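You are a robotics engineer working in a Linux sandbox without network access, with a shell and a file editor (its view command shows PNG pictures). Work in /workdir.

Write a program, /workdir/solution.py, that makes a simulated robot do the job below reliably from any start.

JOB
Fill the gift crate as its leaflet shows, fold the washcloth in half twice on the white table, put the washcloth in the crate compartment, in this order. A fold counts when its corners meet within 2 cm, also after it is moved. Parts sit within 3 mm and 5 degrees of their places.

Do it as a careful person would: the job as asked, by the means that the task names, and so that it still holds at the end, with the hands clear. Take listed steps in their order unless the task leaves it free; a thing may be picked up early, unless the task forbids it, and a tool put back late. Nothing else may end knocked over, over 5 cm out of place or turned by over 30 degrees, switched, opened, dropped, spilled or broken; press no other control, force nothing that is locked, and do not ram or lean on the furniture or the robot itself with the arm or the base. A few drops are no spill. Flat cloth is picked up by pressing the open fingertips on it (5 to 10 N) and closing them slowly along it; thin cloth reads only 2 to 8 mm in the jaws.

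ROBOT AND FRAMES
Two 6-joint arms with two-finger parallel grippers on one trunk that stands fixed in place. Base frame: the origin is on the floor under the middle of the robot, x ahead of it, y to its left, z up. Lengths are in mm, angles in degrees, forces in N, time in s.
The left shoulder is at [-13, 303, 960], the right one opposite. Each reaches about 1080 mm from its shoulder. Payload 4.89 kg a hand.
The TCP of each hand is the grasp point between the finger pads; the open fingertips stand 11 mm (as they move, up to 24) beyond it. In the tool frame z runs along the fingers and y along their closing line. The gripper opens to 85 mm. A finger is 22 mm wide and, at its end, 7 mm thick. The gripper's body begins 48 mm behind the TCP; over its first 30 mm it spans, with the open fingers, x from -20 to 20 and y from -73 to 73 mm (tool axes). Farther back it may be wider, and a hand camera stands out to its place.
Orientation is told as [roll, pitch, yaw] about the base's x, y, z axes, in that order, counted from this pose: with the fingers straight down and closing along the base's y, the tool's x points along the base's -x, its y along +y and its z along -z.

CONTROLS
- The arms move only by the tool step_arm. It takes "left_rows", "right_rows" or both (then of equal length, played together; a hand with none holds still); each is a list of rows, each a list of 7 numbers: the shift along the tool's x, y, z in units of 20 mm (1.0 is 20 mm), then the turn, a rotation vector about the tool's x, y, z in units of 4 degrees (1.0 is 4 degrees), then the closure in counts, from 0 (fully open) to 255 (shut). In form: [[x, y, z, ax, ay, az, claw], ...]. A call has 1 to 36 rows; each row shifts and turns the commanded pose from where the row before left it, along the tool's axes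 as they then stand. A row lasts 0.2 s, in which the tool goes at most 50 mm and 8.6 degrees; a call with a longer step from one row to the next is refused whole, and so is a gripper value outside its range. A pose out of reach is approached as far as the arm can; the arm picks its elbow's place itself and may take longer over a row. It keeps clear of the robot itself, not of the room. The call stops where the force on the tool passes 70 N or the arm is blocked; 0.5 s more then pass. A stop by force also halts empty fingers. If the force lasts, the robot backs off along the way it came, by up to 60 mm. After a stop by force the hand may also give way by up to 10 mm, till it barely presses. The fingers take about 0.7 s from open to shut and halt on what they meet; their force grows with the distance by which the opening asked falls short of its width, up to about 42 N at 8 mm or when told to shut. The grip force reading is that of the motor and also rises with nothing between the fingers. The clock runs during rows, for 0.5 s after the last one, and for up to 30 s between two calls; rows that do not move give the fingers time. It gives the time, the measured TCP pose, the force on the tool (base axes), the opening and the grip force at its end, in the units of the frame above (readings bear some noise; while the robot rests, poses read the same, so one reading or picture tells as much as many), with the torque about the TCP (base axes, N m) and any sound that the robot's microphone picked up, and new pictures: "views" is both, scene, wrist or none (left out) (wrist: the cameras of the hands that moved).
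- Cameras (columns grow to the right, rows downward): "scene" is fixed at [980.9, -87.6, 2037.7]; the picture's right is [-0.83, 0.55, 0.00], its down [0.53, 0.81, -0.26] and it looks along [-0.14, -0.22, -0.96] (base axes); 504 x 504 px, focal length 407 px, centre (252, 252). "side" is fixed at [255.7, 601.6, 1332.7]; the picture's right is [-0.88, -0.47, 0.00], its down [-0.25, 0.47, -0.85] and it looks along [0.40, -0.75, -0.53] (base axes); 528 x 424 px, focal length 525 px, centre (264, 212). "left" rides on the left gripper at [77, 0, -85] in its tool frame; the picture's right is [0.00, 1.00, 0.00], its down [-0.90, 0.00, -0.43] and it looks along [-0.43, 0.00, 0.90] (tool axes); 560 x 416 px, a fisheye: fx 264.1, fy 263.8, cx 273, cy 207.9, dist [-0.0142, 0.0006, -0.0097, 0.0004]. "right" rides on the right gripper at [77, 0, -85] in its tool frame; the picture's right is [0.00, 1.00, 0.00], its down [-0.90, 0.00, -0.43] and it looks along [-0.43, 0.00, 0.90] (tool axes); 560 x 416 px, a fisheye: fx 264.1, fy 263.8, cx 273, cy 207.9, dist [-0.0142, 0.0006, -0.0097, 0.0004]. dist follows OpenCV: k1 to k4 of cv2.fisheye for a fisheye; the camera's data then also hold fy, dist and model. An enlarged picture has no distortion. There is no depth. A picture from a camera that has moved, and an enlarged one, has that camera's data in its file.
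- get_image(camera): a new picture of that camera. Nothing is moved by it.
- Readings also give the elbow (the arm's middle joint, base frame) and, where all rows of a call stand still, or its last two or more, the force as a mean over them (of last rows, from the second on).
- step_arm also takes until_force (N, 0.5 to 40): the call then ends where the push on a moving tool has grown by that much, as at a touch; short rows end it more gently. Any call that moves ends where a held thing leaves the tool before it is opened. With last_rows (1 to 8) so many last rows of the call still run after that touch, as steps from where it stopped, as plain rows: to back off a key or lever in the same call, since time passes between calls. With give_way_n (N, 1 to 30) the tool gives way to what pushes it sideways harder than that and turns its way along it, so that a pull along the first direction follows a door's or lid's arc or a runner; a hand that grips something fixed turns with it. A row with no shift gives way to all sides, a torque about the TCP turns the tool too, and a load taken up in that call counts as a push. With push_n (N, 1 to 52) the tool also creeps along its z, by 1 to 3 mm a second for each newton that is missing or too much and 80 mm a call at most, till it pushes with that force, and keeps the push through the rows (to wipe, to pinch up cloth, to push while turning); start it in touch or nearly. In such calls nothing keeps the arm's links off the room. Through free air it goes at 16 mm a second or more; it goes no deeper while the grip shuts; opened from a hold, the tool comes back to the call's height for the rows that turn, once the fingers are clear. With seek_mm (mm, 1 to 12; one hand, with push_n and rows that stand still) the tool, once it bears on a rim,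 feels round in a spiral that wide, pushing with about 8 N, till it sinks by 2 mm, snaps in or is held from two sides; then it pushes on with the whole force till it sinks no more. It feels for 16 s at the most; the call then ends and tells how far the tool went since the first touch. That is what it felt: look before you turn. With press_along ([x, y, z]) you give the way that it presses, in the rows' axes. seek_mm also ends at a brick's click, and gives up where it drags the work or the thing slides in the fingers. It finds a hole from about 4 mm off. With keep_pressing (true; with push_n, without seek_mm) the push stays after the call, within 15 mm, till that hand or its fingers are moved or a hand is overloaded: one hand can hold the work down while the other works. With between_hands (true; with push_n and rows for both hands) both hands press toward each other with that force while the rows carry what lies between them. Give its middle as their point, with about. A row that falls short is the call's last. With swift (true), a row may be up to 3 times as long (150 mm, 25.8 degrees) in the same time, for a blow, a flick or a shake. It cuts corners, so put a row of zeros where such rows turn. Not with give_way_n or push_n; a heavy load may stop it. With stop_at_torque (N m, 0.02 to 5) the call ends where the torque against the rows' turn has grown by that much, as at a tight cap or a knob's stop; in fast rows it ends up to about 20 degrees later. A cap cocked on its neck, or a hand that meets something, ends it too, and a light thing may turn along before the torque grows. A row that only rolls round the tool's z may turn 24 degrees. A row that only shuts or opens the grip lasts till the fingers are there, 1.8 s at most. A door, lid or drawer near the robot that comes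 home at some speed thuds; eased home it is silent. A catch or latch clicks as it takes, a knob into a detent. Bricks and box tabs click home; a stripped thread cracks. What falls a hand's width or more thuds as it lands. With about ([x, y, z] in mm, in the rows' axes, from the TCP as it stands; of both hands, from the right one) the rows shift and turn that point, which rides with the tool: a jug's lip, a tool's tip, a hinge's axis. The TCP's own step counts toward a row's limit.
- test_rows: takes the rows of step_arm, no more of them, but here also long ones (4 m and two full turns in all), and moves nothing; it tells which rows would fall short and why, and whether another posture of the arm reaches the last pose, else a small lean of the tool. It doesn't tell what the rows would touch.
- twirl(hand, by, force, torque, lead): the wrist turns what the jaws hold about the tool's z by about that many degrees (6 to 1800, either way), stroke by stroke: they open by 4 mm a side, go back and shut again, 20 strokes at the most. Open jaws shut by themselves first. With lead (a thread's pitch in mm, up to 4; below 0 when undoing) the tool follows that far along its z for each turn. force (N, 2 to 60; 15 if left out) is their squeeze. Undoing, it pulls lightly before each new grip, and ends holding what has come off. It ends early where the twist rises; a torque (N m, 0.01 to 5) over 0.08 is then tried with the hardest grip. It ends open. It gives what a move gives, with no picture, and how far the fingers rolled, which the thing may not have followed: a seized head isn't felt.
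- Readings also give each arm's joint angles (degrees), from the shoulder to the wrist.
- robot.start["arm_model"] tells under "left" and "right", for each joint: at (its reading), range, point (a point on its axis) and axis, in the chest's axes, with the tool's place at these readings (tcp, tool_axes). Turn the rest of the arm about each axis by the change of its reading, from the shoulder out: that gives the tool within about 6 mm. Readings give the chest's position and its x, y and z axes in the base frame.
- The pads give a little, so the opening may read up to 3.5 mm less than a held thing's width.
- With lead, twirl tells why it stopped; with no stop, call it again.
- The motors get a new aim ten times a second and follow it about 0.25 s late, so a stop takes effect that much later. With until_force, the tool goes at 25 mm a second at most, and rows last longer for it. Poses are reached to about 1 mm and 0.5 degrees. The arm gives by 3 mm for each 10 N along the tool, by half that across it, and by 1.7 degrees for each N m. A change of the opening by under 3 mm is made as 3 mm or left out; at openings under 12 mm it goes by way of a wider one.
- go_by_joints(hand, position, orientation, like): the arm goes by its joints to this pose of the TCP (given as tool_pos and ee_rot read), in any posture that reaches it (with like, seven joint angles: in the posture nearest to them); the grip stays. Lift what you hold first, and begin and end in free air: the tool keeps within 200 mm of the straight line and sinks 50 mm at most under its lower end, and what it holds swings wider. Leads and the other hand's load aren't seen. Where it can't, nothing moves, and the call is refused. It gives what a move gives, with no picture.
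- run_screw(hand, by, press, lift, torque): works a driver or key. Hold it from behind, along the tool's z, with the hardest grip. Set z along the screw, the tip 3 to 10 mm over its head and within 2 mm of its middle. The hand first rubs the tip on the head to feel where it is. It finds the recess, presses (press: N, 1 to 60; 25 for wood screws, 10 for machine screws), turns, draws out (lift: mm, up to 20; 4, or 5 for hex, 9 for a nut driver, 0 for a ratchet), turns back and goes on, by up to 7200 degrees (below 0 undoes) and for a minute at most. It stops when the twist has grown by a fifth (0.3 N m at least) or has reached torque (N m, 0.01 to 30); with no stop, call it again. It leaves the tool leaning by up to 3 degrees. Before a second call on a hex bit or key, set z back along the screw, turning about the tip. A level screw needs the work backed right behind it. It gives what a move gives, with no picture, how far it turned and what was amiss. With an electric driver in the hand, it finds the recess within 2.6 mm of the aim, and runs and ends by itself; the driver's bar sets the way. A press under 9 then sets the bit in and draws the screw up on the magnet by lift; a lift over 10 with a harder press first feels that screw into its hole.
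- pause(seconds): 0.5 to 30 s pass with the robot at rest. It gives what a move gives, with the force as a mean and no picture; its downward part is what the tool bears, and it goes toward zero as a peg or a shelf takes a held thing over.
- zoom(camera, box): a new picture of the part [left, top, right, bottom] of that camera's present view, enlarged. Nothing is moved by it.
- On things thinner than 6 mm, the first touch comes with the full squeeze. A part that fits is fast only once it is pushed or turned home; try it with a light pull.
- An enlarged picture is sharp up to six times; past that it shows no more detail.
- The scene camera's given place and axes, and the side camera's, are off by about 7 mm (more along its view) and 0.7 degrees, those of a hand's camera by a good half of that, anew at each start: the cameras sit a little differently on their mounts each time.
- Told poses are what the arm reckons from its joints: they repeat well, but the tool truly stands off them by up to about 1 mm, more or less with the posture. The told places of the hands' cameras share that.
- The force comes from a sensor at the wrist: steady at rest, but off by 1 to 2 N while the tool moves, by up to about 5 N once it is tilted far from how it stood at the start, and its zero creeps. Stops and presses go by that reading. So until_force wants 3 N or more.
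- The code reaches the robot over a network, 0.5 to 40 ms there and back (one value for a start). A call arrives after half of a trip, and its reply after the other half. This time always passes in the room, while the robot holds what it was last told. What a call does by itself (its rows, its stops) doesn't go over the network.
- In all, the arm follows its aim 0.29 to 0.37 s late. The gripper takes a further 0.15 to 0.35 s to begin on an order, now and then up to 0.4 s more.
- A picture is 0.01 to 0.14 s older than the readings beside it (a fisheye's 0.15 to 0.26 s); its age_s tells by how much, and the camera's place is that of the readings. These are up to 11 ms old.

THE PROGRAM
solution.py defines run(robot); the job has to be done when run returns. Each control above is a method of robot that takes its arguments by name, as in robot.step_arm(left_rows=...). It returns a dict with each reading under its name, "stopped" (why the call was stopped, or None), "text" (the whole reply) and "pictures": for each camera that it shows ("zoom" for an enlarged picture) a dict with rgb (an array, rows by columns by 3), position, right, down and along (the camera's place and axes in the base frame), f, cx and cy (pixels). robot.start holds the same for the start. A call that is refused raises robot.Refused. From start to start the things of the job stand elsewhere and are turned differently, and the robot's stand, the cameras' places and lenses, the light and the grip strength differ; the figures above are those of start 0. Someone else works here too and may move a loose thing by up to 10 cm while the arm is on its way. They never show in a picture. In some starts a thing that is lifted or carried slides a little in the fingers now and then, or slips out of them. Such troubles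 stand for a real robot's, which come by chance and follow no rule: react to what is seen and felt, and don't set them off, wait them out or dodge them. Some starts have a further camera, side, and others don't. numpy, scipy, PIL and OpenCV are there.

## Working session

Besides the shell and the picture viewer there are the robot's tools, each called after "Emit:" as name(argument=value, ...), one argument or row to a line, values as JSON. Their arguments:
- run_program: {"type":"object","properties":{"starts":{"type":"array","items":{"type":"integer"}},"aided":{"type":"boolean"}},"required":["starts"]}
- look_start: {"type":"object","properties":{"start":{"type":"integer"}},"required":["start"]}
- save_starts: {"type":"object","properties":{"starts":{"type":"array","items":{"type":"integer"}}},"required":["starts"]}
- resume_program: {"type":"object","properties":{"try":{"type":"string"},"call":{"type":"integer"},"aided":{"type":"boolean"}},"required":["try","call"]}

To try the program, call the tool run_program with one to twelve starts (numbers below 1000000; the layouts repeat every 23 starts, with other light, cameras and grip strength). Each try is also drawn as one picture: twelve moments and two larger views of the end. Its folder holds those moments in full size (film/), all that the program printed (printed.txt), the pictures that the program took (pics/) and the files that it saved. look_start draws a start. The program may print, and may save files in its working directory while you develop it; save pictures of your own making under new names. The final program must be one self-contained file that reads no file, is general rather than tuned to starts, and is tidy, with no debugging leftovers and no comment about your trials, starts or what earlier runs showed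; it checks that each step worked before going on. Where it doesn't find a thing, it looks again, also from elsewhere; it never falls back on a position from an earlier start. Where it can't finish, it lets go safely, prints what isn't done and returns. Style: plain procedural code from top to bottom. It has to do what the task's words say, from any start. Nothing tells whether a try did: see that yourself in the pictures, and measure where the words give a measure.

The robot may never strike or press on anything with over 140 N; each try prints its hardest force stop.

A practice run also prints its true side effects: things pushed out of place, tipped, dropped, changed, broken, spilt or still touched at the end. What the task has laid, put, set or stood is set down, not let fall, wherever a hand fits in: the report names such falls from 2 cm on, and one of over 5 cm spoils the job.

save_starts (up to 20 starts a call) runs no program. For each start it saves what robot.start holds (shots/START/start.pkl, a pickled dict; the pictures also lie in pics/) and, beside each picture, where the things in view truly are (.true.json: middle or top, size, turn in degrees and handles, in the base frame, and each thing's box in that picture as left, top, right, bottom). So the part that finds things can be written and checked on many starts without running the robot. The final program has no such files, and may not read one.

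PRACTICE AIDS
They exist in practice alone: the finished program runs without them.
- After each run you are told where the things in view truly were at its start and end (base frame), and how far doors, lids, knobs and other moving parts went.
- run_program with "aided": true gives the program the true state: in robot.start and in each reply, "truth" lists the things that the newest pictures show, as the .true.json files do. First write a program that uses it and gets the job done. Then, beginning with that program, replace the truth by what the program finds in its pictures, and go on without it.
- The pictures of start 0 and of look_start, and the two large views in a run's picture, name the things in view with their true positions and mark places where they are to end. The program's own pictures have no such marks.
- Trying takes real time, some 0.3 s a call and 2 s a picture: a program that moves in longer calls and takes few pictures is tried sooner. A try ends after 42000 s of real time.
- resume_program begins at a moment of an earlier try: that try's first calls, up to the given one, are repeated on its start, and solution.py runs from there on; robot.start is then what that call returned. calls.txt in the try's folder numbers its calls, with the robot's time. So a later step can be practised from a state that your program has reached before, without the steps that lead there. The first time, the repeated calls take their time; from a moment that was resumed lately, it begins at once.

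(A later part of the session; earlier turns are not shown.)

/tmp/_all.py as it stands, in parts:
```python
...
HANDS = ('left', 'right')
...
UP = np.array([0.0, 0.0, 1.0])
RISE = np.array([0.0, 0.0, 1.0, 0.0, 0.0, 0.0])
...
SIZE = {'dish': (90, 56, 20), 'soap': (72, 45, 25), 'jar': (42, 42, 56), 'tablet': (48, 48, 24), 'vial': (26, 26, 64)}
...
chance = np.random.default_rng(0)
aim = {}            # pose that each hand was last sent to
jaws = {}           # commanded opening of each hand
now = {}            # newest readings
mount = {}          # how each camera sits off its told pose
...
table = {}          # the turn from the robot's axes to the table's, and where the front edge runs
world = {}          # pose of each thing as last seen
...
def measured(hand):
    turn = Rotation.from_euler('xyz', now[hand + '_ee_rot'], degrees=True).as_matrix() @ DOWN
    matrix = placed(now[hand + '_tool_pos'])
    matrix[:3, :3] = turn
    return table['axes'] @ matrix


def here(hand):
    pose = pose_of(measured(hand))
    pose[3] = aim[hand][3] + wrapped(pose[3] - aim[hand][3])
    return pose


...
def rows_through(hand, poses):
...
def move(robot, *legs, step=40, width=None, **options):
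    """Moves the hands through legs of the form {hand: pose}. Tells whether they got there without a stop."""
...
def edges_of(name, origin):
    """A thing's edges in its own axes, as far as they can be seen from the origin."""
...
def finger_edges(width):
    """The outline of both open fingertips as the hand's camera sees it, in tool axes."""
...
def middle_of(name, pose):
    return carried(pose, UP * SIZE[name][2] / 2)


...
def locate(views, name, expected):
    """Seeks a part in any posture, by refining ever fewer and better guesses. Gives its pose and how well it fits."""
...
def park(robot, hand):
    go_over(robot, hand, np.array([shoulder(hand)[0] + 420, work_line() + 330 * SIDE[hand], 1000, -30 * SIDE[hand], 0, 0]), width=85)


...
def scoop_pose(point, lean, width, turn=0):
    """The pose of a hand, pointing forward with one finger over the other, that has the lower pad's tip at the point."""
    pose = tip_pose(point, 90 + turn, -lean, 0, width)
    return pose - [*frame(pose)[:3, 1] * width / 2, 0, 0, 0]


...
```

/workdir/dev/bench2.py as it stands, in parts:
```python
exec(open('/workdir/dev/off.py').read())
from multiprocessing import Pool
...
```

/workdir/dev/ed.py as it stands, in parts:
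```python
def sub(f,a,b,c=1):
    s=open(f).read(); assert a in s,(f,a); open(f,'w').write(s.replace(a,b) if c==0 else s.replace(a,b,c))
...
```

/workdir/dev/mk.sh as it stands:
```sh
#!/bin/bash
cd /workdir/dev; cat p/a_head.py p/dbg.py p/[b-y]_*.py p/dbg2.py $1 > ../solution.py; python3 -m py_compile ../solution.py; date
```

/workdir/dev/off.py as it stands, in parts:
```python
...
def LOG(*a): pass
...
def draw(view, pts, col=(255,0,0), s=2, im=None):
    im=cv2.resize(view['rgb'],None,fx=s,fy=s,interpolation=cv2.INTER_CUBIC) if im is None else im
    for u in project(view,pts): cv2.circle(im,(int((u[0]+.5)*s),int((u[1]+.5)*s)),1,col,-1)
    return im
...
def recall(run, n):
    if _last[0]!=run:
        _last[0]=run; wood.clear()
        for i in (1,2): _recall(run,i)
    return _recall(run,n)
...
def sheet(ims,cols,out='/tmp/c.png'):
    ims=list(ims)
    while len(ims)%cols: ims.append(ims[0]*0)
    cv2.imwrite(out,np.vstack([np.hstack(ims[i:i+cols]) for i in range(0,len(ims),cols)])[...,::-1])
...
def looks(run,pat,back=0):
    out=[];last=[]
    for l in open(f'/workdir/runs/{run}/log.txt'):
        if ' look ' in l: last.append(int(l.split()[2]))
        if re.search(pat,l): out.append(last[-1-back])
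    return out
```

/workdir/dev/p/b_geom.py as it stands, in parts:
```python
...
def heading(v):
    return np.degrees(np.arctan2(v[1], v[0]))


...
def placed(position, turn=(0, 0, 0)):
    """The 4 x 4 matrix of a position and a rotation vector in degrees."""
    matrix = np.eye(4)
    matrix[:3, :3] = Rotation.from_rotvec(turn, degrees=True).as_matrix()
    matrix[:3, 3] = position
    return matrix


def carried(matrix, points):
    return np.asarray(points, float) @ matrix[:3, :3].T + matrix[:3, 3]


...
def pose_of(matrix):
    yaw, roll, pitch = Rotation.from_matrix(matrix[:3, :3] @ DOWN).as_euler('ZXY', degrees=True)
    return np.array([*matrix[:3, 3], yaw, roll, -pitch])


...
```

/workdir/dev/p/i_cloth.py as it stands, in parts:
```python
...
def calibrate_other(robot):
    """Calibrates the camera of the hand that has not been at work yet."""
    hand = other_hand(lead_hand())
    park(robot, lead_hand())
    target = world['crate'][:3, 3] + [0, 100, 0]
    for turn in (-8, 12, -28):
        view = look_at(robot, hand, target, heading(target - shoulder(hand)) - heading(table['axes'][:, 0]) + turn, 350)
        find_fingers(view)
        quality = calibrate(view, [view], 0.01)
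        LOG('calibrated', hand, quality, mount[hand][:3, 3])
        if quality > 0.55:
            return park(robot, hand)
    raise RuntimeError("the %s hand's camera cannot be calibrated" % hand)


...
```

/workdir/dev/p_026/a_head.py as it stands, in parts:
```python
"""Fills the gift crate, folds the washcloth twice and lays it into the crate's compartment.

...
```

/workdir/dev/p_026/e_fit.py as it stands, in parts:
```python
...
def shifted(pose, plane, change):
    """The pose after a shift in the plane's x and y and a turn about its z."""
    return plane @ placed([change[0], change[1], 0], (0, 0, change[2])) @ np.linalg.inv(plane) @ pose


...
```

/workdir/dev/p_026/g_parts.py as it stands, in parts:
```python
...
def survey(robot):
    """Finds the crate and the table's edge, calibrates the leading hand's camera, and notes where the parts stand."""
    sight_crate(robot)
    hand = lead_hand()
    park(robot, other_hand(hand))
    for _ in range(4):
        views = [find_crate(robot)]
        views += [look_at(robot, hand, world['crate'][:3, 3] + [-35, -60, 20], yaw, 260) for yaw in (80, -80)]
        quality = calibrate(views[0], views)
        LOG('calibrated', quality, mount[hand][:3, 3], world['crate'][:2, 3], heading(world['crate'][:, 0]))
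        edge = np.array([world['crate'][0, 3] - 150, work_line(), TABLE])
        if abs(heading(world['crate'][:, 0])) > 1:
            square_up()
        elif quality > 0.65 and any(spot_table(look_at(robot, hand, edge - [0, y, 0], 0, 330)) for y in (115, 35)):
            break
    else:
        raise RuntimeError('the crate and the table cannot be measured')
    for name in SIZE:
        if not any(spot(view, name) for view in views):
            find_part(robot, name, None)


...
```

```bash
cd /workdir/dev; cat p/e_fit.py
```

```text
# ---------------------------------------------------------------- fitting shapes to pictures

def normals_of(view, edges):
    pixels = project(view, edges[..., :3])
    along = unit(project(view, edges[..., :3] + 0.5 * edges[..., 3:]) - pixels)
    return pixels, along[..., ::-1] * [1, -1]


def nearest_edges(view, edges, reach):
    """Looks across each edge point for the picture's own edge: its normal, where it lies on that, and its weight."""
    pixels, normals = normals_of(view, edges)
    offsets = np.arange(-reach - 1, reach + 1.01, 0.5)
    across = pixels[:, None] + offsets[:, None] * normals[:, None]
    profile = sum(sample(view['tones'], across + side * normals[:, None, ::-1] * [1, -1]) for side in (-1, 0, 1)) / 3
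    slope = np.linalg.norm(profile[:, 2:] - profile[:, :-2], axis=2)
    peaks = (slope[:, 1:-1] >= slope[:, :-2]) & (slope[:, 1:-1] >= slope[:, 2:])
    best = np.argmax(peaks * slope[:, 1:-1] * np.exp(-(offsets[2:-2] / reach) ** 2), axis=1) + 1
    rows = np.arange(len(best))
    before, top, after = slope[rows, best - 1], slope[rows, best], slope[rows, best + 1]
    offset = offsets[1:-1][best] + 0.25 * (after - before) / np.maximum(2 * top - before - after, 1e-6)
    weight = np.clip((top - 0.006) / 0.025, 0, 1) * peaks.any(1)
    return normals, np.einsum('ij,ij->i', normals, pixels) + np.clip(offset, -reach, reach), weight


def moved_edges(pose, edges):
    return np.hstack([carried(pose, edges[:, :3]), edges[:, 3:] @ pose[:3, :3].T])


def adjust(sights, spread, reaches):
    """Finds the unknowns for which sights(unknowns), a list of (view, edges), lie on the pictures' edges.

    Gives the unknowns and the share of the edge points that found their edge.
    """
    unknowns = np.zeros(len(spread))
    for reach in reaches:
        found = [nearest_edges(view, edges, reach) for view, edges in sights(unknowns)]
        weight = np.concatenate([each[2] for each in found])

        def misses(values):
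            return np.concatenate([np.einsum('ij,ij->i', normals, project(view, edges[:, :3])) - offsets
                                   for (view, edges), (normals, offsets, _) in zip(sights(values), found)])

        miss = misses(unknowns)
        slopes = np.transpose([(misses(unknowns + 0.01 * axis) - miss) / 0.01 for axis in np.eye(len(spread))])
        step = np.zeros(len(spread))
        for _ in range(6):
            trust = weight / (1 + ((miss + slopes @ step) / (reach / 4)) ** 2) ** 2
            prior = np.diag(1 / np.square(spread))
            step = -np.linalg.solve(slopes.T * trust @ slopes + prior, slopes.T * trust @ miss + prior @ unknowns)
        unknowns = unknowns + step
    return unknowns, np.mean((np.abs(miss + slopes @ step) < 1) & (weight > 0.3))


def shifted(pose, plane, change):
    """The pose after a shift in the plane's x and y and a turn about its z."""
    return plane @ placed([change[0], change[1], 0], (0, 0, change[2])) @ np.linalg.inv(plane) @ pose


def solids(apart_from):
    """The crate's pieces and the parts as boxes: the pose of the middle, the half size, and the corners' radius."""
    boxes = [(world['crate'] @ placed([(x0 + x1) / 2, (y0 + y1) / 2, top / 2]), np.array([x1 - x0, y1 - y0, top]) / 2, 0)
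             for x0, x1, y0, y1, top in (CRATE if 'crate' in world else ())]
    for name, size in SIZE.items():
        if name in world and name != apart_from:
            boxes.append((world[name] @ placed(UP * size[2] / 2), np.array(size) / 2, size[0] / 2 * (name in DRUMS)))
    return boxes


def emerged(name, points):
    """A part's points, with those that are sunk in a seat raised to its rim."""
    for middle, half, _ in solids(name):
        points[np.all(np.abs(carried(np.linalg.inv(middle), points)) < half, axis=1), 2] = middle[2, 3] + half[2]
    return points


def visible(view, name, pose):
    """Those edge and skin points of a thing at that pose which nothing hides from the view."""
    origin = eye(view)[:3, 3]
    local = carried(np.linalg.inv(pose), origin)
    edges, skin = edges_of(name, local), skin_of(name, local)
    if name == 'soap':
        edges[:, :3] = carried(np.linalg.inv(pose), emerged(name, carried(pose, edges[:, :3])))
    points = carried(pose, np.vstack([edges[:, :3], skin]))
    seen = in_sight(view, points)
    for middle, half, rounding in solids(name)[len(CRATE) * (name == 'crate'):]:
        start = carried(np.linalg.inv(middle), origin)
        rays = carried(np.linalg.inv(middle), points) - start + 1e-9
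        bounds = np.sort([(side * (half - 0.5 - 0.1 * rounding * (1 - UP)) - start) / rays for side in (-1, 1)], axis=0)
        seen &= bounds[0].max(1) > np.minimum(bounds[1].min(1), 1)
    return edges[seen[:len(edges)]], skin[seen[len(edges):]]


def colour_at(view, name, pixels):
    return sample(coloured(view, name), pixels).mean(-1) if pixels.shape[-2] > 3 else np.full(pixels.shape[:-2], 0.4)


def refine(view, name, pose, plane, spread):
    edges, skin = visible(view, name, pose)
    if len(edges) < 20:
        return pose, 0.0
    change, share = adjust(lambda values: [(view, moved_edges(shifted(pose, plane, values), edges))], spread, (3, 2, 2))
    pose = shifted(pose, plane, change)
    return pose, share * min(1.0, 3 * colour_at(view, name, project(view, carried(pose, skin))))


def fit(view, name, pose, span, turns=(0,), plane=None):
    """Seeks a thing within span (one, or one per axis) of a pose, in a plane that is level if none is given.

    Gives its pose and how well it fits, from 0 to 1.
    """
    span = np.broadcast_to(span, 2)
    plane = placed(pose[:3, 3]) if plane is None else plane
    if 'tensor' not in view:
        across, down = (cv2.Sobel(view['tones'], cv2.CV_32F, *order, scale=0.25) for order in ((1, 0), (0, 1)))
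        view['tensor'] = cv2.GaussianBlur(np.dstack([(a * b).sum(2) for a, b in ((across, across), (across, down), (down, down))]), (0, 0), 0.8)
    pitch = max(span.max() / 24, 1.6 * np.linalg.norm(pose[:3, 3] - eye(view)[:3, 3]) / view['f'])
    shifts = np.stack(np.meshgrid(*[pitch * np.arange(-count, count + 1) for count in span // pitch]), -1).reshape(-1, 2)

    def tracks(points):
        slopes = [(project(view, points + 5 * axis) - project(view, points - 5 * axis)) / 10 for axis in plane[:3, :2].T]
        return project(view, points) + shifts[:, :1, None] * slopes[0] + shifts[:, 1:, None] * slopes[1]

    trials = []
    for turn in turns:
        turned = shifted(pose, plane, (0, 0, turn))
        edges, skin = visible(view, name, turned)
        if len(edges) >= 20:
            edges = moved_edges(turned, edges)[::1 + len(edges) // 160]
            x, y = normals_of(view, edges)[1].T
            slope = (sample(view['tensor'], tracks(edges[:, :3])) * np.column_stack([x * x, 2 * x * y, y * y])).sum(2)
            score = np.tanh(np.sqrt(np.abs(slope)) / 0.05).mean(1) + 0.5 * colour_at(view, name, tracks(carried(turned, skin)))
            trials.append(np.column_stack([score, shifts, np.full(len(score), turn)]))
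    trials = np.vstack(trials or [np.zeros((1, 4))])
    spread = (*np.clip(span, 0.01, 3), 2 if len(turns) > 1 else 0.01)
    fits = [refine(view, name, pose, plane, spread)]
    while len(trials) and len(fits) < 4:
        best = trials[trials[:, 0].argmax(), 1:]
        fits.append(refine(view, name, shifted(pose, plane, best), plane, spread))
        trials = trials[np.linalg.norm(trials[:, 1:3] - best[:2], axis=1) > 2.5 * pitch]
    return max(fits, key=lambda each: each[1])


def plan_view(view, name, middle, half, height, pitch):
    """A level grid round a middle, and how much of the thing's colour the picture shows at each of its points."""
    x, y = np.meshgrid(np.arange(-half[0], half[0], pitch), np.arange(-half[1], half[1], pitch))
    grid = np.stack([middle[0] + x, middle[1] + y, TABLE + height + 0 * x], -1)
    return grid, sample(coloured(view, name), project(view, grid)) * in_sight(view, grid).astype(np.float32)


def note_crate(pose):
    world['crate'] = pose
    world.update({name: pose @ seat for name, seat in seated.items()})


def spot_crate(view, least=0.55):
    """Tries the patches of the crate's colour and size anywhere before the robot. If one is the crate, its pose is kept."""
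    grid, share = plan_view(view, 'crate', (750, 0), (550, 1100), 25, 5)
    cells = 5 * np.moveaxis(np.mgrid[-48:49, -48:49][::-1], 0, -1)
    angles, scores = np.arange(-90, 90, 5), []
    for angle in angles:
        beyond = np.maximum(np.abs(cells @ toward(angle)[:2]) - 102, np.abs(cells @ toward(angle + 90)[:2]) - 182)
        scores.append(cv2.filter2D(share, -1, np.float32(beyond < 25) * np.where(beyond < 0, 1, -1.0), borderType=cv2.BORDER_CONSTANT))
    grid, score, angles = grid.reshape(-1, 3), np.max(scores, axis=0).ravel(), angles[np.argmax(scores, axis=0)].ravel()
    for _ in range(3):
        best = score.argmax()
        pose, quality = fit(view, 'crate', placed([*grid[best, :2], TABLE], UP * angles[best]), 20, np.arange(-4.5, 5, 1.5))
        LOG('crate', view['name'], pose[:2, 3], heading(pose[:, 0]), quality)
        if quality > least:
            note_crate(pose)
            return True
        score[np.linalg.norm(grid - grid[best], axis=1) < 150] = -np.inf
    return False


def patch_of(view, name):
    """A part's pose on the table as guessed from the fullest patch of its colour and size, or None."""
    radius = 0.6 * SIZE[name][0]
    grid, share = plan_view(view, name, world['crate'][:3, 3] + [-60, 110, 0], (200, 450), min(SIZE[name][2], 40) / 2, 3)
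    density = cv2.GaussianBlur(share, (0, 0), radius / 6)
    middle = grid.reshape(-1, 3)[density.argmax(), :2]
    for _ in range(4):
        points = grid[(share > 0.3) & (np.linalg.norm(grid[..., :2] - middle, axis=2) < 1.15 * radius), :2]
        if len(points) < 3 or density.max() < 0.03:
            return None
        middle = points.mean(0)
    return placed([*middle, TABLE], UP * heading(np.linalg.eigh(np.cov(points.T))[1][:, 1]))


def spot(view, name):
    """Seeks a part that stands on the table. If it is seen, its pose is kept."""
    pose = patch_of(view, name)
    if pose is None:
        return False
    pose, quality = fit(view, name, pose, *((26, (0,)) if name in DRUMS else (12, np.arange(-15, 16, 3))))
    LOG('spot', name, view['name'], pose[:3, 3], round(heading(pose[:, 0]), 1), 'q %.2f' % quality)
    if quality > 0.45:
        world[name] = pose
    return quality > 0.45


def spot_table(view):
    """Notes the table's front edge: the step from the darker floor to the white top. Tells whether it is plain."""
    x, y = np.meshgrid(world['crate'][0, 3] + np.arange(-420, -110), work_line() + np.arange(-260, 40, 10))
    grid = np.stack([x, y, TABLE + 0 * x], -1)
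    light, seen = sample(view['tones'], project(view, grid))[..., 0], in_sight(view, grid)
    steps = np.median((light[:, 4:] - light[:, :-4]) * (seen[:, 4:] & seen[:, :-4]), axis=0)
    table['front'] = grid[0, steps.argmax() + 2, 0]
    LOG('front', table['front'] - world['crate'][0, 3], 'step %.2f' % steps.max())
    return steps.max() > 0.05


def find_fingers(view):
    """Notes roughly how a hand's camera sits on its mount, from where the picture shows the dark, open fingers."""
    points = finger_edges(view['width'])[:, :3]
    inward = np.sign(points) * [0, 1, 0] - UP

    def contrast(shift):
        mount[view['name']] = placed(shift)
        inside, outside = (sample(view['tones'], project(view, carried(view['tool'], points + depth * inward)))[:, 0] for depth in (1.2, -1.2))
        return np.mean(np.tanh(np.log(outside / inside) / 0.4))

    mount[view['name']] = placed(max(np.mgrid[-14:15:2, -14:15:2, -12:13:4].reshape(3, -1).T, key=contrast))
    calibrate(view, [])


def calibrate(first, views, doubt=1.0):
    """Finds how a hand's camera sits on its mount, from the open fingers in the first view and the crate in the others."""
    crate = world['crate']
    shapes = [visible(view, 'crate', crate)[0] for view in views]

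    def sights(values):
        edges = [moved_edges(first['tool'], finger_edges(first['width']))]
        edges += [moved_edges(shifted(crate, crate, values[6:]), shape) for shape in shapes]
        undo = np.linalg.inv(placed(values[:3], values[3:6]))
        return [(view, moved_edges(eye(view) @ undo @ np.linalg.inv(eye(view)), each)) for view, each in zip([first, *views], edges)]

    values, share = adjust(sights, (4, 4, 4, 0.4, 0.4, 0.4, 5 * doubt, 5 * doubt, 2 * doubt), (6, 4, 3, 3, 2, 2, 2))
    mount[first['name']] = mount[first['name']] @ placed(values[:3], values[3:6])
    world['crate'] = shifted(crate, crate, values[6:])
    return share


# ---------------------------------------------------------------- finding a part however it lies

def middle_of(name, pose):
    return carried(pose, UP * SIZE[name][2] / 2)


def nudged(name, pose, change):
    """A part's pose after a shift and a turn about its middle, both in its own axes."""
    middle = placed(UP * SIZE[name][2] / 2)
    return pose @ middle @ placed(change[:3], change[3:]) @ np.linalg.inv(middle)


def colour_centre(views, name):
    """The middle of the space that shows a part's colour in the views, or None."""
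    grid = world['crate'][:3, 3] + np.moveaxis(np.mgrid[-270:130:5, -330:560:5, 5:90:5], 0, -1).reshape(80, -1, 3)
    shares = [sample(cv2.GaussianBlur(coloured(view, name), (0, 0), 8), project(view, grid)) * in_sight(view, grid) for view in views]
    share = np.sort(shares, axis=0)[-2:].prod(0) * (0.1 + np.min(shares, axis=0))
    near = (np.linalg.norm(grid - grid.reshape(-1, 3)[share.argmax()], axis=-1) < 50) & (share > 0.3 * share.max())
    return np.average(grid[near], axis=0, weights=share[near]) if share.max() > 0.001 else None


def likeness(view, name, pose):
    """How well a part at that pose explains the view's patch of colour, and how little but cap and label show beside it."""
    def disc(z, radius):
        return ring(0, 0, z, radius, 4)[:, :3]

    body, cap, foot = 1, 2, 3
    pieces = {body: body_points(name)}
    if name in ('jar', 'vial'):
        (_, shoulder, radius), (neck, top, cap_radius) = DRUMS[name]
        height = carried(np.linalg.inv(pose), eye(view)[:3, 3])[2]
        pieces = {body: np.vstack([disc(0, radius), disc(shoulder, radius), disc(neck, 7)]), cap: np.vstack([disc(neck, cap_radius), disc(top, cap_radius)])}
        if height < neck:
            pieces = {cap: pieces[cap], body: pieces[body], **({foot: disc(0, radius)} if height < 0 else {})}
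    drawn = np.zeros(view['patch'].shape, np.uint8)
    for number, piece in pieces.items():
        cv2.fillConvexPoly(drawn, cv2.convexHull(np.int32(project(view, emerged(name, carried(pose, piece))).round())), number)
    colour, plain, drawn = view['patch'][drawn > 0], view['strength'][drawn > 0] < 0.12, drawn[drawn > 0]
    explained = colour[drawn != cap].sum()
    return explained / (view['patch'].sum() + 1) * (explained + 0.8 * plain[drawn != foot].sum() * (cap in pieces)) / (len(drawn) + 1)


def settle(views, name, pose, reaches):
    """Shifts and turns a part, and swells it as blur does, till its edges lie on the views'. Gives its pose and fit."""
    shapes = [(view, visible(view, name, pose)[0]) for view in views]
    shapes = [(view, edges[::1 + len(edges) // 100]) for view, edges in shapes if len(edges) > 20]
    if len(shapes) < 2:
        return pose, 0.0

    def sights(change):
        swell = placed(-change[6] * UP) @ np.diag([*(1 + 2 * change[6] / np.array(SIZE[name])), 1])
        return [(view, moved_edges(nudged(name, pose, change[:6]) @ swell, edges)) for view, edges in shapes]

    values, share = adjust(sights, (5, 5, 5, 10, 10, 10, 0.3), reaches)
    pose = nudged(name, pose, values[:6])
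    sunk = max(0, -clearance(carried(pose, body_points(name) / 2 + UP * SIZE[name][2] / 4), name) - 4)
    return pose, 0.6 * share + 0.4 * np.mean([likeness(view, name, pose) for view in views]) - sunk / 50


def levelled(name, pose):
    """The same solid with handier axes: foot down if both ends are alike, y level if round, upright if nearly so."""
    if name not in ('jar', 'vial') and pose[2, 2] < 0:
        pose = nudged(name, pose, (0, 0, 0, 180, 0, 0))
    if name in DRUMS:
        pose = nudged(name, pose, (0, 0, 0, 0, 0, heading(pose[2])))
    if pose[2, 2] > 0 and np.hypot(*pose[2, :2]) * max(SIZE[name][0], 40) < 4.5:
        pose = placed(middle_of(name, pose) - UP * SIZE[name][2] / 2, UP * heading(pose[:, 0]))
        pose[2, 3] = pose[2, 3] if pose[2, 3] > TABLE + 3.5 else TABLE
    return pose


def locate(views, name, expected):
    """Seeks a part in any posture, by refining ever fewer and better guesses. Gives its pose and how well it fits."""
    middle = colour_centre(views, name)
    if middle is None:
        return expected, 0.0
    for view in views:
        radius = 0.9 * max(SIZE[name]) * view['f'] / np.linalg.norm(eye(view)[:3, 3] - middle)
        view['patch'] = coloured(view, name) * cv2.circle(np.zeros(view['hue'].shape), np.int32(project(view, middle)), int(radius), 1, -1)
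    upright = placed(middle - UP * SIZE[name][2] / 2)
    guesses = [expected] * 3 + [nudged(name, upright @ placed((0, 0, 0), UP * yaw), (0, 0, 0, *lean))
                                for yaw in range(0, 360, 20) for lean in ((0, 0, 0), (90, 0, 0), (0, 90, 0), (0, 180, 0))]
    for keep in (30, 24, 16, 10, 6):
        starts = [nudged(name, pose, chance.normal(0, spread * np.array([*SIZE[name], 90, 90, 40])))
                  for pose in guesses for spread in (0, 0.1, 0.15, 0.2)]
        starts += [nudged(name, pose, (0, 0, shift, 180, 0, 0)) for pose in guesses[:4] for shift in (0, -12)]
        guesses = []
        for pose, _ in sorted((settle(views, name, pose, (7, 4, 3, 2)) for pose in starts), key=lambda trial: -trial[1]):
            if len(guesses) < keep and all(np.abs(pose - other).max() > 3 for other in guesses):
                guesses.append(pose)
    pose, quality = settle(views, name, guesses[0], (2, 2))
    return levelled(name, pose), quality
```

```bash
cd /workdir/dev; grep -h "calibrated [0-9]" /workdir/runs/02[47]*/log.txt | awk '{printf "%.2f ", $3}'; echo; cat > /tmp/a.py <<'E'
exec(open('/workdir/dev/off.py').read())
ims=[]
for run,ns in (('027_start61',(2,3,4)),('027_start272',(6,7,8))):
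    L=looks(run,'calibrated [0-9]'); n=L[-1]
    recall(run,n+1); m=dict(mount); cr=world['crate'].copy()
    for k in (n-2,n-1,n):
        v=recall(run,k); mount.update(m)
        im=draw(v,carried(cr,edges_of('crate',np.zeros(3))[:,:3]),s=1.2); im=draw(v,carried(v['tool'],finger_edges(v['width'])[:,:3]),col=(0,255,0),s=1.2,im=im); ims.append(im)
sheet(ims,3)
E
python3 /tmp/a.py
```

```text
0.94 0.95 0.91 0.92 0.91 0.87 0.93 0.94 0.90 0.91 0.89 0.89 0.94 0.88 0.93 0.94 0.50 0.71 0.94 0.91 0.93 0.96 0.69 0.93 0.93 0.91 
```

View /tmp/c.png

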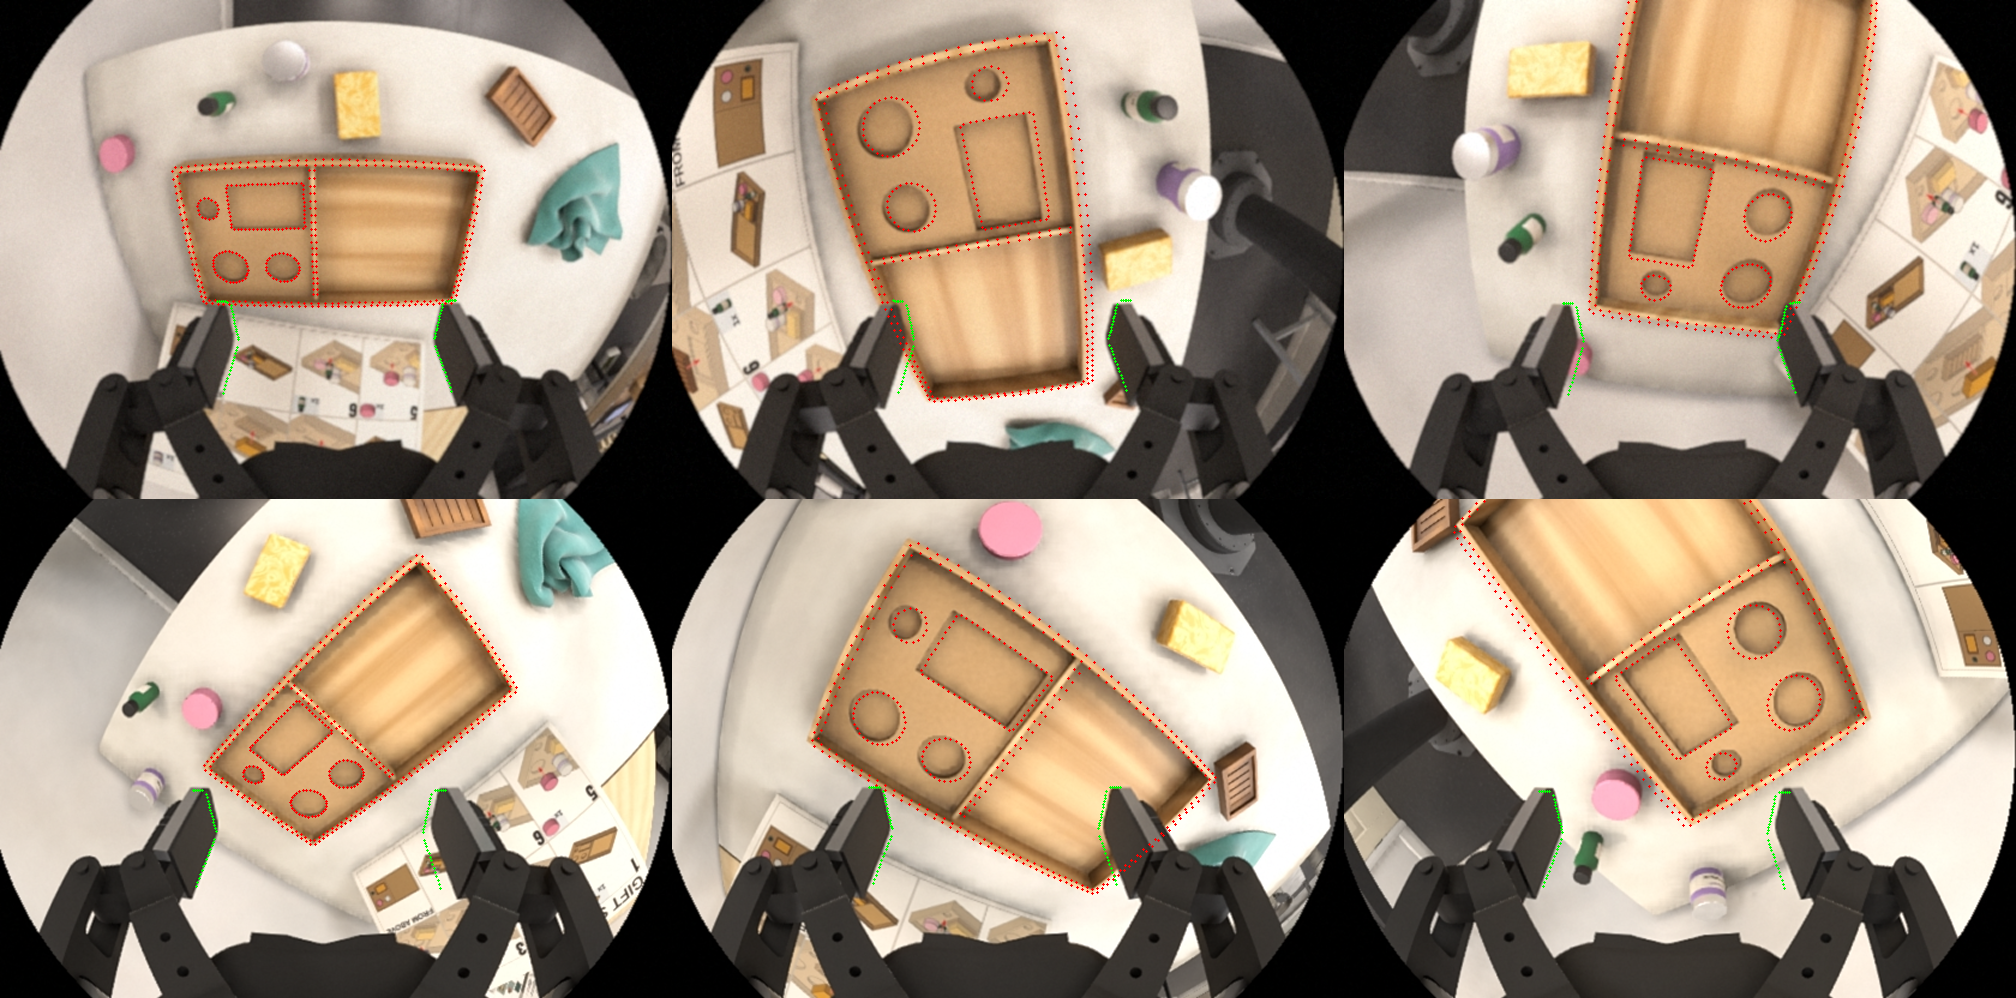

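```bash
cd /workdir/dev/p; python3 - <<'E'
import sys; sys.path.insert(0,'..')
from ed import *
sub('e_fit.py',"    calibrate(view, [])\n","    align(view, [], 1)\n")
sub('e_fit.py','''def calibrate(first, views, doubt=1.0):
    """Finds how a hand's camera sits on its mount, from the open fingers in the first view and the crate in the others."""''','''def align(first, views, doubt):
    """Refines how a hand's camera sits on its mount, from the open fingers in the first view and the crate in the others."""''')
sub('e_fit.py','''    world['crate'] = shifted(crate, crate, values[6:])
    return share
''','''    world['crate'] = shifted(crate, crate, values[6:])
    return share


def calibrate(views, doubt=1.0):
    """Aligns a hand's camera from many first guesses, as one of the walls' twin edges is easily taken for the other.

    Doubt is how far the crate's noted pose may be off. Gives how well the best guess fits, from 0 to 1.
    """
    name = views[0]['name']
    best = align(views[0], views, doubt), mount[name], world['crate']
    for _ in range(15 if best[0] > 0.85 else 60):
        mount[name] = best[1] @ placed(chance.normal(0, 2.5, 3), chance.normal(0, 0.4, 3))
        world['crate'] = shifted(best[2], best[2], chance.normal(0, (4 * doubt, 4 * doubt, 0.4 * doubt)))
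        trial = align(views[0], views, doubt), mount[name], world['crate']
        best = trial if trial[0] > best[0] + 0.02 else best
    quality, mount[name], world['crate'] = best
    return quality
''')
sub('g_parts.py',"calibrate(views[0], views)","calibrate(views)")
sub('i_cloth.py',"calibrate(view, [view], 0.01)","calibrate([view], 0.01)")
E
cd ..; cat > /tmp/cal.py <<'E'
exec(open('/workdir/dev/off.py').read())
import time
from multiprocessing import Pool
def one(run):
    try: n=looks(run,'calibrated [0-9]')[0]
    except IndexError: return ''
    vs=[recall(run,k) for k in (n-2,n-1,n)]
    name=vs[0]['name']
    if any(v['name']!=name for v in vs): return ''
    t=next((t for t in now.get('truth',[]) if t['name']=='gift crate'),None)
    tc=carried(table['axes'],t['centre'])[:2] if t else np.zeros(2)
    m0,c0=mount[name].copy(),world['crate'].copy()
    def st(q): return '%.2f m%s r%s e%s'%(q,mount[name][:3,3].round(1),Rotation.from_matrix(mount[name][:3,:3]).as_rotvec(degrees=True).round(1),(world['crate'][:2,3]-tc).round(1))
    out=run+' old '+st(align(vs[0],vs,1))
    mount[name],world['crate']=m0,c0; t0=time.time()
    out+=' | new '+st(calibrate(vs))+' %.0fs'%(time.time()-t0)
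    qs=[]
    for i in range(4):
        mount[name]=m0@placed(chance.normal(0,2,3),chance.normal(0,.5,3)); world['crate']=shifted(c0,c0,chance.normal(0,(5,5,.5)))
        qs.append(calibrate(vs))
    return out+' hard '+' '.join('%.2f'%q for q in qs)
runs=sorted(r for r in os.listdir('/workdir/runs') if r[:3] in ('024','027'))
with Pool(os.cpu_count()) as p:
    for o in p.imap(one,runs): print(re.sub(' +',' ',o),flush=True)
E
nproc; OMP_NUM_THREADS=1 OPENBLAS_NUM_THREADS=1 timeout 560 python3 /tmp/cal.py
```

```text
2
024_start111 old 0.94 m[-3.7 0.4 -1.9] r[ 0.1 0.6 -0. ] e[-1. 0.8] | new 0.94 m[-3.7 0.4 -1.9] r[ 0.1 0.6 -0. ] e[-1. 0.8] 1s hard 0.94 0.94 0.94 0.95
024_start134 old 0.91 m[-1.2 -0.3 -4.6] r[ 0. -0. -0.1] e[-0. 2.] | new 0.94 m[-2. -0.8 -4.6] r[-0.1 0.1 0.3] e[0.4 1.8] 1s hard 0.91 0.94 0.92 0.93
024_start157 old 0.92 m[2.4 0.4 1.3] r[-0.4 0.2 0.5] e[-0.2 1.8] | new 0.92 m[2.4 0.4 1.3] r[-0.4 0.2 0.5] e[-0.2 1.8] 1s hard 0.92 0.91 0.92 0.92
024_start38 old 0.91 m[ 1.4 -0.4 1.6] r[-0.2 0.4 -0.3] e[-1.5 0.2] | new 0.91 m[ 1.4 -0.4 1.6] r[-0.2 0.4 -0.3] e[-1.5 0.2] 1s hard 0.91 0.94 0.91 0.91
024_start42 old 0.87 m[1.9 0.2 8.8] r[-0.2 -0.3 -0.4] e[-3. 0.5] | new 0.87 m[1.9 0.2 8.8] r[-0.2 -0.3 -0.4] e[-3. 0.5] 1s hard 0.88 0.87 0.87 0.87
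024_start44 old 0.93 m[ 1.4 0.3 -2.2] r[-0.2 -0. -0.3] e[-0. -0.3] | new 0.95 m[ 1.3 0.2 -2.2] r[-0.3 -0. -0.3] e[-0.1 -0.3] 1s hard 0.95 0.95 0.95 0.94
024_start45 old 0.94 m[-3.7 4. -9.6] r[ 0.1 0.6 -0.3] e[ 0.3 -1.8] | new 0.94 m[-3.7 4. -9.6] r[ 0.1 0.6 -0.3] e[ 0.3 -1.8] 1s hard 0.94 0.93 0.92 0.92
024_start65 old 0.90 m[ 3.1 0.7 -5.7] r[0.2 0. 0.1] e[-0. 2.] | new 0.92 m[ 2.3 0.3 -5.8] r[0.1 0.1 0.5] e[0.3 1.8] 1s hard 0.92 0.92 0.90 0.92
024_start88 old 0.91 m[-3.2 -0.6 -0.7] r[-0.1 0.2 0.2] e[0.9 0.6] | new 0.91 m[-3.2 -0.6 -0.7] r[-0.1 0.2 0.2] e[0.9 0.6] 1s hard 0.93 0.93 0.93 0.93
027_start180 old 0.89 m[ 0.3 -0.2 -6.4] r[-0.1 -0. -0.3] e[-1.9 -0.8] | new 0.89 m[ 0.3 -0.2 -6.4] r[-0.1 -0. -0.3] e[-1.9 -0.8] 1s hard 0.89 0.89 0.89 0.89
027_start203 old 0.94 m[ -0.5 2.3 -11.3] r[-0.2 0.1 0.3] e[-1.1 0.6] | new 0.94 m[ -0.5 2.3 -11.3] r[-0.2 0.1 0.3] e[-1.1 0.6] 1s hard 0.94 0.95 0.94 0.94
027_start226 old 0.88 m[ 1.6 -0.5 -1.5] r[-0.4 0.7 0.1] e[0.5 1.4] | new 0.88 m[ 1.6 -0.5 -1.5] r[-0.4 0.7 0.1] e[0.5 1.4] 1s hard 0.88 0.88 0.87 0.88
027_start249 old 0.93 m[ 1.4 0.2 -0.1] r[ 0. 0.3 -0.5] e[-1.7 -0.5] | new 0.93 m[ 1.4 0.2 -0.1] r[ 0. 0.3 -0.5] e[-1.7 -0.5] 1s hard 0.94 0.93 0.93 0.94
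027_start272 old 0.50 m[0.3 8.9 1.7] r[0.3 0.1 0. ] e[-6.8 3.6] | new 0.93 m[0.5 6.6 2.2] r[-0.6 0.3 0.4] e[0.1 0.7] 3s hard 0.93 0.92 0.92 0.93
027_start36 old 0.94 m[ 3. -0.7 2.6] r[ 0.2 -0.3 0.4] e[0.3 0.6] | new 0.94 m[ 3. -0.7 2.6] r[ 0.2 -0.3 0.4] e[0.3 0.6] 1s hard 0.94 0.94 0.94 0.94
027_start40 old 0.91 m[ 1.1 -0.7 -9.3] r[0.4 0.4 0.3] e[ 0.2 -0.1] | new 0.91 m[ 1.1 -0.7 -9.3] r[0.4 0.4 0.3] e[ 0.2 -0.1] 1s hard 0.90 0.90 0.91 0.90
027_start43 old 0.96 m[-3.5 1.4 -3.9] r[-0.1 0.3 0.3] e[ 0.4 -0.1] | new 0.96 m[-3.5 1.4 -3.9] r[-0.1 0.3 0.3] e[ 0.4 -0.1] 1s hard 0.97 0.96 0.96 0.97
027_start61 old 0.69 m[-4. -3.3 -6.2] r[-0.3 -0.3 0. ] e[-2.7 -2.4] | new 0.89 m[-2.3 -2.7 -5.3] r[-0.7 -0.1 0.3] e[0.7 0.6] 3s hard 0.91 0.91 0.90 0.90
027_start68 old 0.93 m[-3.6 -0.1 2.2] r[-0.3 0. 0.3] e[-0.3 0.1] | new 0.93 m[-3.6 -0.1 2.2] r[-0.3 0. 0.3] e[-0.3 0.1] 1s hard 0.93 0.92 0.92 0.92
027_start80 old 0.93 m[-3.7 -1.5 2.8] r[ 0.3 -0.2 -0.5] e[-1.1 0.5] | new 0.93 m[-3.7 -1.5 2.8] r[ 0.3 -0.2 -0.5] e[-1.1 0.5] 1s hard 0.93 0.93 0.93 0.93
027_start91 old 0.91 m[-1.6 -2.8 -1. ] r[0.1 0.6 0.2] e[ 0.6 -1.8] | new 0.91 m[-1.6 -2.8 -1. ] r[0.1 0.6 0.2] e[ 0.6 -1.8] 1s hard 0.91 0.93 0.91 0.91
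```

```bash
cd /workdir/dev/p; python3 - <<'E'
import sys; sys.path.insert(0,'..')
from ed import *
sub('g_parts.py',"    for _ in range(4):\n        views = [find_crate","    for least in (0.82, 0.8, 0.72, 0.6):\n        views = [find_crate")
sub('g_parts.py',"elif quality > 0.65 and any(spot_table","elif quality > least and any(spot_table")
E
cd /workdir/runs; grep -H "located" 02[47]*/log.txt | grep -v -E "start(61|272)/" | awk '{n++} !/lean 0 / || !/tilt 0/{print} END{print n}' | sed 's/  */ /g' | cut -c1-150; grep -h "SEATED soap" 02[47]*/log.txt | cut -d' ' -f4- | tr '\n' ';' | sed 's/  */ /g'; echo; grep -h "calibrated [lr]" 02[47]*/log.txt | cut -d' ' -f4 | cut -c1-4| tr '\n' ' '; echo; awk '/CLOTH arc2/{f=1} f' 027_start180/log.txt | sed -E 's/\], \[[-0-9., ]+\], \[[-0-9., ]+\], ([0-9.]+)\)/] \1)/g' | grep -v look | cut -c1-250 | sed -n 6,34p
```

```text
024_start42/log.txt:140.8 located soap [ 830.7 -349.7 778.6] lean 5 q 0.95 ERR [-2.1 0.7 0.6] -0.1 tilt 0
024_start65/log.txt:319.4 located vial [ 722.7 -421.7 751.4] lean 89 q 0.79 ERR [ 0.1 -0.2 -1.6] tilt 90
027_start36/log.txt:185.9 located soap [ 756.5 -325.8 771.2] lean 44 q 0.94 ERR [ 1. 0.6 -0.8] -0.2 tilt 42
027_start40/log.txt:116.6 located soap [ 769.3 -302.7 752.6] lean 5 q 0.92 ERR [0.9 0. 0.6] 0.7 tilt 0
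128
[0. 0.2 0.7] 0.2;[ 0.5 -2.6 0.4] -0.2;[ 0.8 -2.4 1.5] -0.4;[-0.2 0.6 0.4] 0.1;[ 0.5 1. -1.1] -0.7;[ 0. 1.2 -1.5] -0.5;[-0.1 1.3 -1.6] 0.2;[ 0.6 0.7 -2. ] -0.4;[-0.5 -0.6 -0.2] 0.1;[-0.3 -0.8 0.1] 0.2;[ 0. -0.7 -0.3] -0.3;[ 0.9 0.7 -0.7] 0.1;[ 0.2 -0.3 -0.3] 0.1;[ 0.3 1.1 -0.5] 0.1;[ 0.3 1.2 -1.1] 0.1;[-0.4 -0.5 -0.7] 0.1;[-0.4 0.4 -0.3] 0.7;[ 0.4 0.2 -1.4] 0.0;[ 0.9 0.2 -0.9] -1.0;[ 0.1 -2. -1.4] -0.1;[ 0.5 -0.8 -0.3] -0.7;[-0.1 0.1 -0.9] 0.1;[-0.1 0.4 -0.4] -0.1;[-1.1 -0.1 0.6] -0.0;[0.1 1.1 0.3] 0.4;[-0.7 0.7 -1.3] 0.5;
0.79 0.77 0.83 0.79 0.63 0.78 0.85 0.77 0.84 0.67 0.76 0.48 0.51 0.63 0.80 0.60 0.84 0.84 0.76 0.76 0.72 
436.7 move [('l', [690.8, -37.1, 865.0, 0.8, 0.3, 0.2], [-0.3, 0.3, 0.1, -0.0, -0.1, -0.0] 40.4)]   
437.6 move [('r', [162.5, -274.8, 1000.0, 30.0, 0.0, 0.0], [0.0, -0.5, 0.3, 0.0, 0.0, 0.2] 84.8)]   
439.8 move [('l', [795.1, 141.7, 983.4, -45.5, 0.0, 0.0], [0.6, -0.1, -1.1, -0.1, -0.4, 0.0] 84.8)]   
442.8 move [('l', [683.1, -13.2, 983.4, -45.5, 0.0, 0.0], [0.6, 0.4, -0.2, 0.1, 0.3, 0.2] 84.8)]   
445.3 move [('l', [704.5, -22.0, 906.2, -45.5, 0.0, 0.0], [-0.3, -0.5, -0.1, 0.0, -0.4, -0.2] 84.8)]   
445.3 oblong [143.  141.4] 0.94
445.3 CLOTH SHAPE [12, 197, 5] [[-2, 0, 6], [0, 0, 11], [5, 4, 21]] max2d 9 3d 22 open 0.27 top 35.0
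445.3 overhang -9 [143.  141.4]
445.3 CLOTH PUSHED [12, 197, 5] [[-2, 0, 6], [0, 0, 11], [5, 4, 21]] max2d 9 3d 22 open 0.27 top 35.0
448.9 move [('l', [800.1, -11.9, 880.0, 1.9, 0.0, 0.0], [0.0, -0.1, 0.1, -0.1, 0.0, 0.3] 84.8)]   
450.8 move [('l', [800.1, -11.9, 798.0, 1.9, 0.0, 0.0], [-0.2, 0.3, 0.3, 0.0, 0.1, -0.0] 84.8)]   
455.4 move [('l', [744.9, -15.2, 813.0, 0.0, 0.0, 0.0], [-0.0, -0.3, -0.1, -0.1, 0.1, 0.2] 84.8)]   
457.9 move [('l', [641.8, -29.3, 867.5, -45.5, 0.0, 0.0], [0.2, -0.1, 0.2, 0.1, -0.2, -0.0] 84.8)]   
457.9 overhang 30 [143.  141.4]
457.9 CLOTH PUSHED [-25, 199, -9] [[-2, 0, 5], [-4, 0, 18], [0, 5, 30]] max2d 7 3d 30 open 0.26 top 34.0
462.5 move [('l', [551.1, -27.2, 900.0, 90.0, -74.0, 0.0], [45.6, -0.9, 0.7, -68.1, 37.1, 0.1] 84.8)]  ASTRAY !!left hand out of reach, approached as far as the arm can: row 13 (row 13: the arm would meet the robot's body;
462.5 CLOTH laid [-25, 199, -9] [[-2, 0, 5], [-4, 0, 18], [0, 5, 30]] max2d 7 3d 30 open 0.26 top 34.0
463.5 move [('l', [597.0, -28.9, 899.5, 21.9, -36.9, 0.1], [-0.1, 0.8, 0.2, -0.1, 0.0, 0.0] 84.8)]   
464.6 move [('l', [576.2, -12.2, 983.5, 21.9, -36.9, 0.1], [19.2, -16.5, -83.9, -0.1, 0.0, 0.0] 84.8)]  ASTRAY !!left hand out of reach, approached as far as the arm can: row 2 (row 2: the arm would meet the robot's body; s
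467.5 move [('l', [808.7, 134.8, 983.4, -45.5, 0.0, 0.0], [-0.6, 1.1, -1.4, 0.2, -0.5, 0.3] 84.8)]   
470.9 move [('l', [656.3, -28.4, 906.2, -45.5, 0.0, 0.0], [-0.4, 0.2, -0.9, -0.0, 0.4, -0.2] 84.8)]   
470.9 oblong [143.2 141.2] 0.96
470.9 CLOTH SHAPE [-25, 199, -9] [[-2, 0, 5], [-4, 0, 18], [0, 5, 30]] max2d 7 3d 30 open 0.26 top 34.0
470.9 overhang 31 [143.2 141.2]
470.9 CLOTH PUSHED [-25, 199, -9] [[-2, 0, 5], [-4, 0, 18], [0, 5, 30]] max2d 7 3d 30 open 0.26 top 34.0
475.6 move [('l', [551.1, -26.5, 900.0, 90.0, -74.0, 0.0], [51.3, -0.7, 2.5, -66.1, 36.1, -0.1] 84.8)]  ASTRAY !!left hand out of reach, approached as far as the arm can: row 13 (row 13: the arm would meet the robot's body;
475.6 CLOTH laid [-25, 199, -9] [[-2, 0, 5], [-4, 0, 18], [0, 5, 30]] max2d 7 3d 30 open 0.26 top 34.0
476.6 move [('l', [602.8, -28.1, 901.3, 23.9, -37.9, -0.1], [0.3, -0.1, 0.2, -0.0, 0.1, 0.0] 84.8)]   
477.5 move [('l', [581.4, -11.2, 985.0, 23.9, -37.9, -0.1], [20.6, -17.4, -83.4, -0.0, 0.1, 0.0] 84.8)]  ASTRAY !!left hand out of reach, approached as far as the arm can: row 1 (row 1: the arm would meet the robot's body; s
```

```bash
cd /workdir/dev; cat > x12.py <<'E'
def run(robot):
    table['axes'] = placed((0, 0, 0), -45 * UP); table['front'] = 620
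    now.update(robot.start)
    aim.update({hand: pose_of(measured(hand)) for hand in HANDS})
    jaws.update({hand: 85 for hand in HANDS})
    world['crate'] = placed([875, -267, 740])
    park(robot, 'right')
    move(robot, {'left': here('left') + 60 * RISE}, {'left': np.array([690, -30, 950, -45, 0, 0.])}, {'left': np.array([690, -30, 950, 90, 0, 0.])})
    LOG(now['left_joint angles'])
    for y in (10, -27, -60, -100, -150):
        for turn in (0, 15, 30):
            at = lambda x, z, lean, width, t=turn: scoop_pose(np.array([620 + x, y, 740 + z]), lean, width, t)
            first = at(-68, -30, 74, 85)
            poses = [np.array([690, y, 950, 90 + turn, 0, 0.]), np.array([*first[:2], 900, *first[3:]]), first, at(-9, -30, 74, 85), at(-7, 3, 78, 85), at(-3, 8, 60, 45, turn / 2), at(-3, 8, 40, 45, 0), at(32, 78, 40, 10, 0), at(82, 193, 40, 10, 0)]
            poses += [scoop_pose(np.array([875 + x, -201, 746 + z]), 40, 10) for x, z in ((55, 195), (-36, 24))]
            r = robot.test_rows(left_rows=rows_through('left', poses))
            LOG(y, turn, r['text'][:330].replace('\n', ' '))
E
./mk.sh x12.py; cat > /tmp/a.py <<'E'
exec(open('/workdir/dev/off.py').read())
import builtins
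_lev=levelled
def levelled(name,pose):
    print('   raw',pose[2,:2]*SIZE[name][:2], middle_of(name,pose)); return _lev(name,pose)
for run,pat in (('024_start42','140.8 located soap'),('027_start40','116.6 located soap')):
    n=looks(run,pat)[0]
    vs=[recall(run,k) for k in (n-2,n-1,n)]
    t=next(t for t in now['truth'] if 'honey' in t['name']); c=carried(table['axes'],t['centre'])
    ex=placed(c-[0,0,12],(0,0,t['yaw']+heading(table['axes'][:,0])))
    for i in range(2): p,q=locate(vs,'soap',ex); print(run,p[2,2],q,c)
E
python3 /tmp/a.py
```

```text
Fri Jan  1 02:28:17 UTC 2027
   raw [ 0.04 -3.36] [ 830.86 -349.69  779.02]
024_start42 0.9972076105256537 0.9486840689443348 [ 832.83 -350.4   778.  ]
   raw [-0.06 -3.09] [ 830.89 -349.73  778.88]
024_start42 0.9976440908699645 0.94430301943272 [ 832.83 -350.4   778.  ]
   raw [ 4.72 -2.57] [ 769.3  -302.66  752.56]
027_start40 0.9962150620305165 0.9184261034513583 [ 768.35 -302.65  752.  ]
   raw [4.86 2.56] [ 769.29 -302.74  753.43]
027_start40 0.9960862797711626 0.9172977499658047 [ 768.35 -302.65  752.  ]
```

Emit:
run_program(
  starts=[19],
  aided=true,
)

```text
start 19: the program ran to its end; ended at 10 s after 17 calls; force stops 0; side effects: none; picture: runs/028_start19/film.png
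truly, at the start (base frame, mm): bamboo soap dish middle [548.0, 523.0, 750.0], turned -69.0 degrees; honey soap middle [631.0, 343.0, 752.0], turned 154.0 degrees; bath salts jar middle [909.0, 123.0, 768.0], turned 155.0 degrees; pink bath tablet middle [789.0, 239.0, 752.0], turned -50.0 degrees; bath oil vial middle [765.0, 163.0, 772.0], turned 3.0 degrees; washcloth middle [541.0, 700.0, 755.0], its own corners [[603.0, 754.0, 747.0], [639.0, 664.0, 743.0], [397.0, 668.0, 743.0], [512.0, 841.0, 743.0]], 43% lying open; white table top [744.0, 642.0, 740.0], turned -45.0 degrees; crate compartment top [751.0, 486.0, 746.0], turned -45.0 degrees
truly, at the end (base frame, mm): bamboo soap dish middle [548.0, 523.0, 750.0], turned -69.0 degrees; honey soap middle [631.0, 343.0, 752.0], turned 154.0 degrees; bath salts jar middle [909.0, 123.0, 768.0], turned 155.0 degrees; pink bath tablet middle [789.0, 239.0, 752.0], turned -50.0 degrees; bath oil vial middle [765.0, 163.0, 772.0], turned 3.0 degrees; washcloth middle [541.0, 700.0, 755.0], its own corners [[603.0, 754.0, 747.0], [639.0, 664.0, 743.0], [397.0, 668.0, 743.0], [512.0, 841.0, 743.0]], 43% lying open; white table top [744.0, 642.0, 740.0], turned -45.0 degrees; crate compartment top [751.0, 486.0, 746.0], turned -45.0 degrees; gift crate middle [808.0, 430.0, 757.0], turned -45.0 degrees
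```

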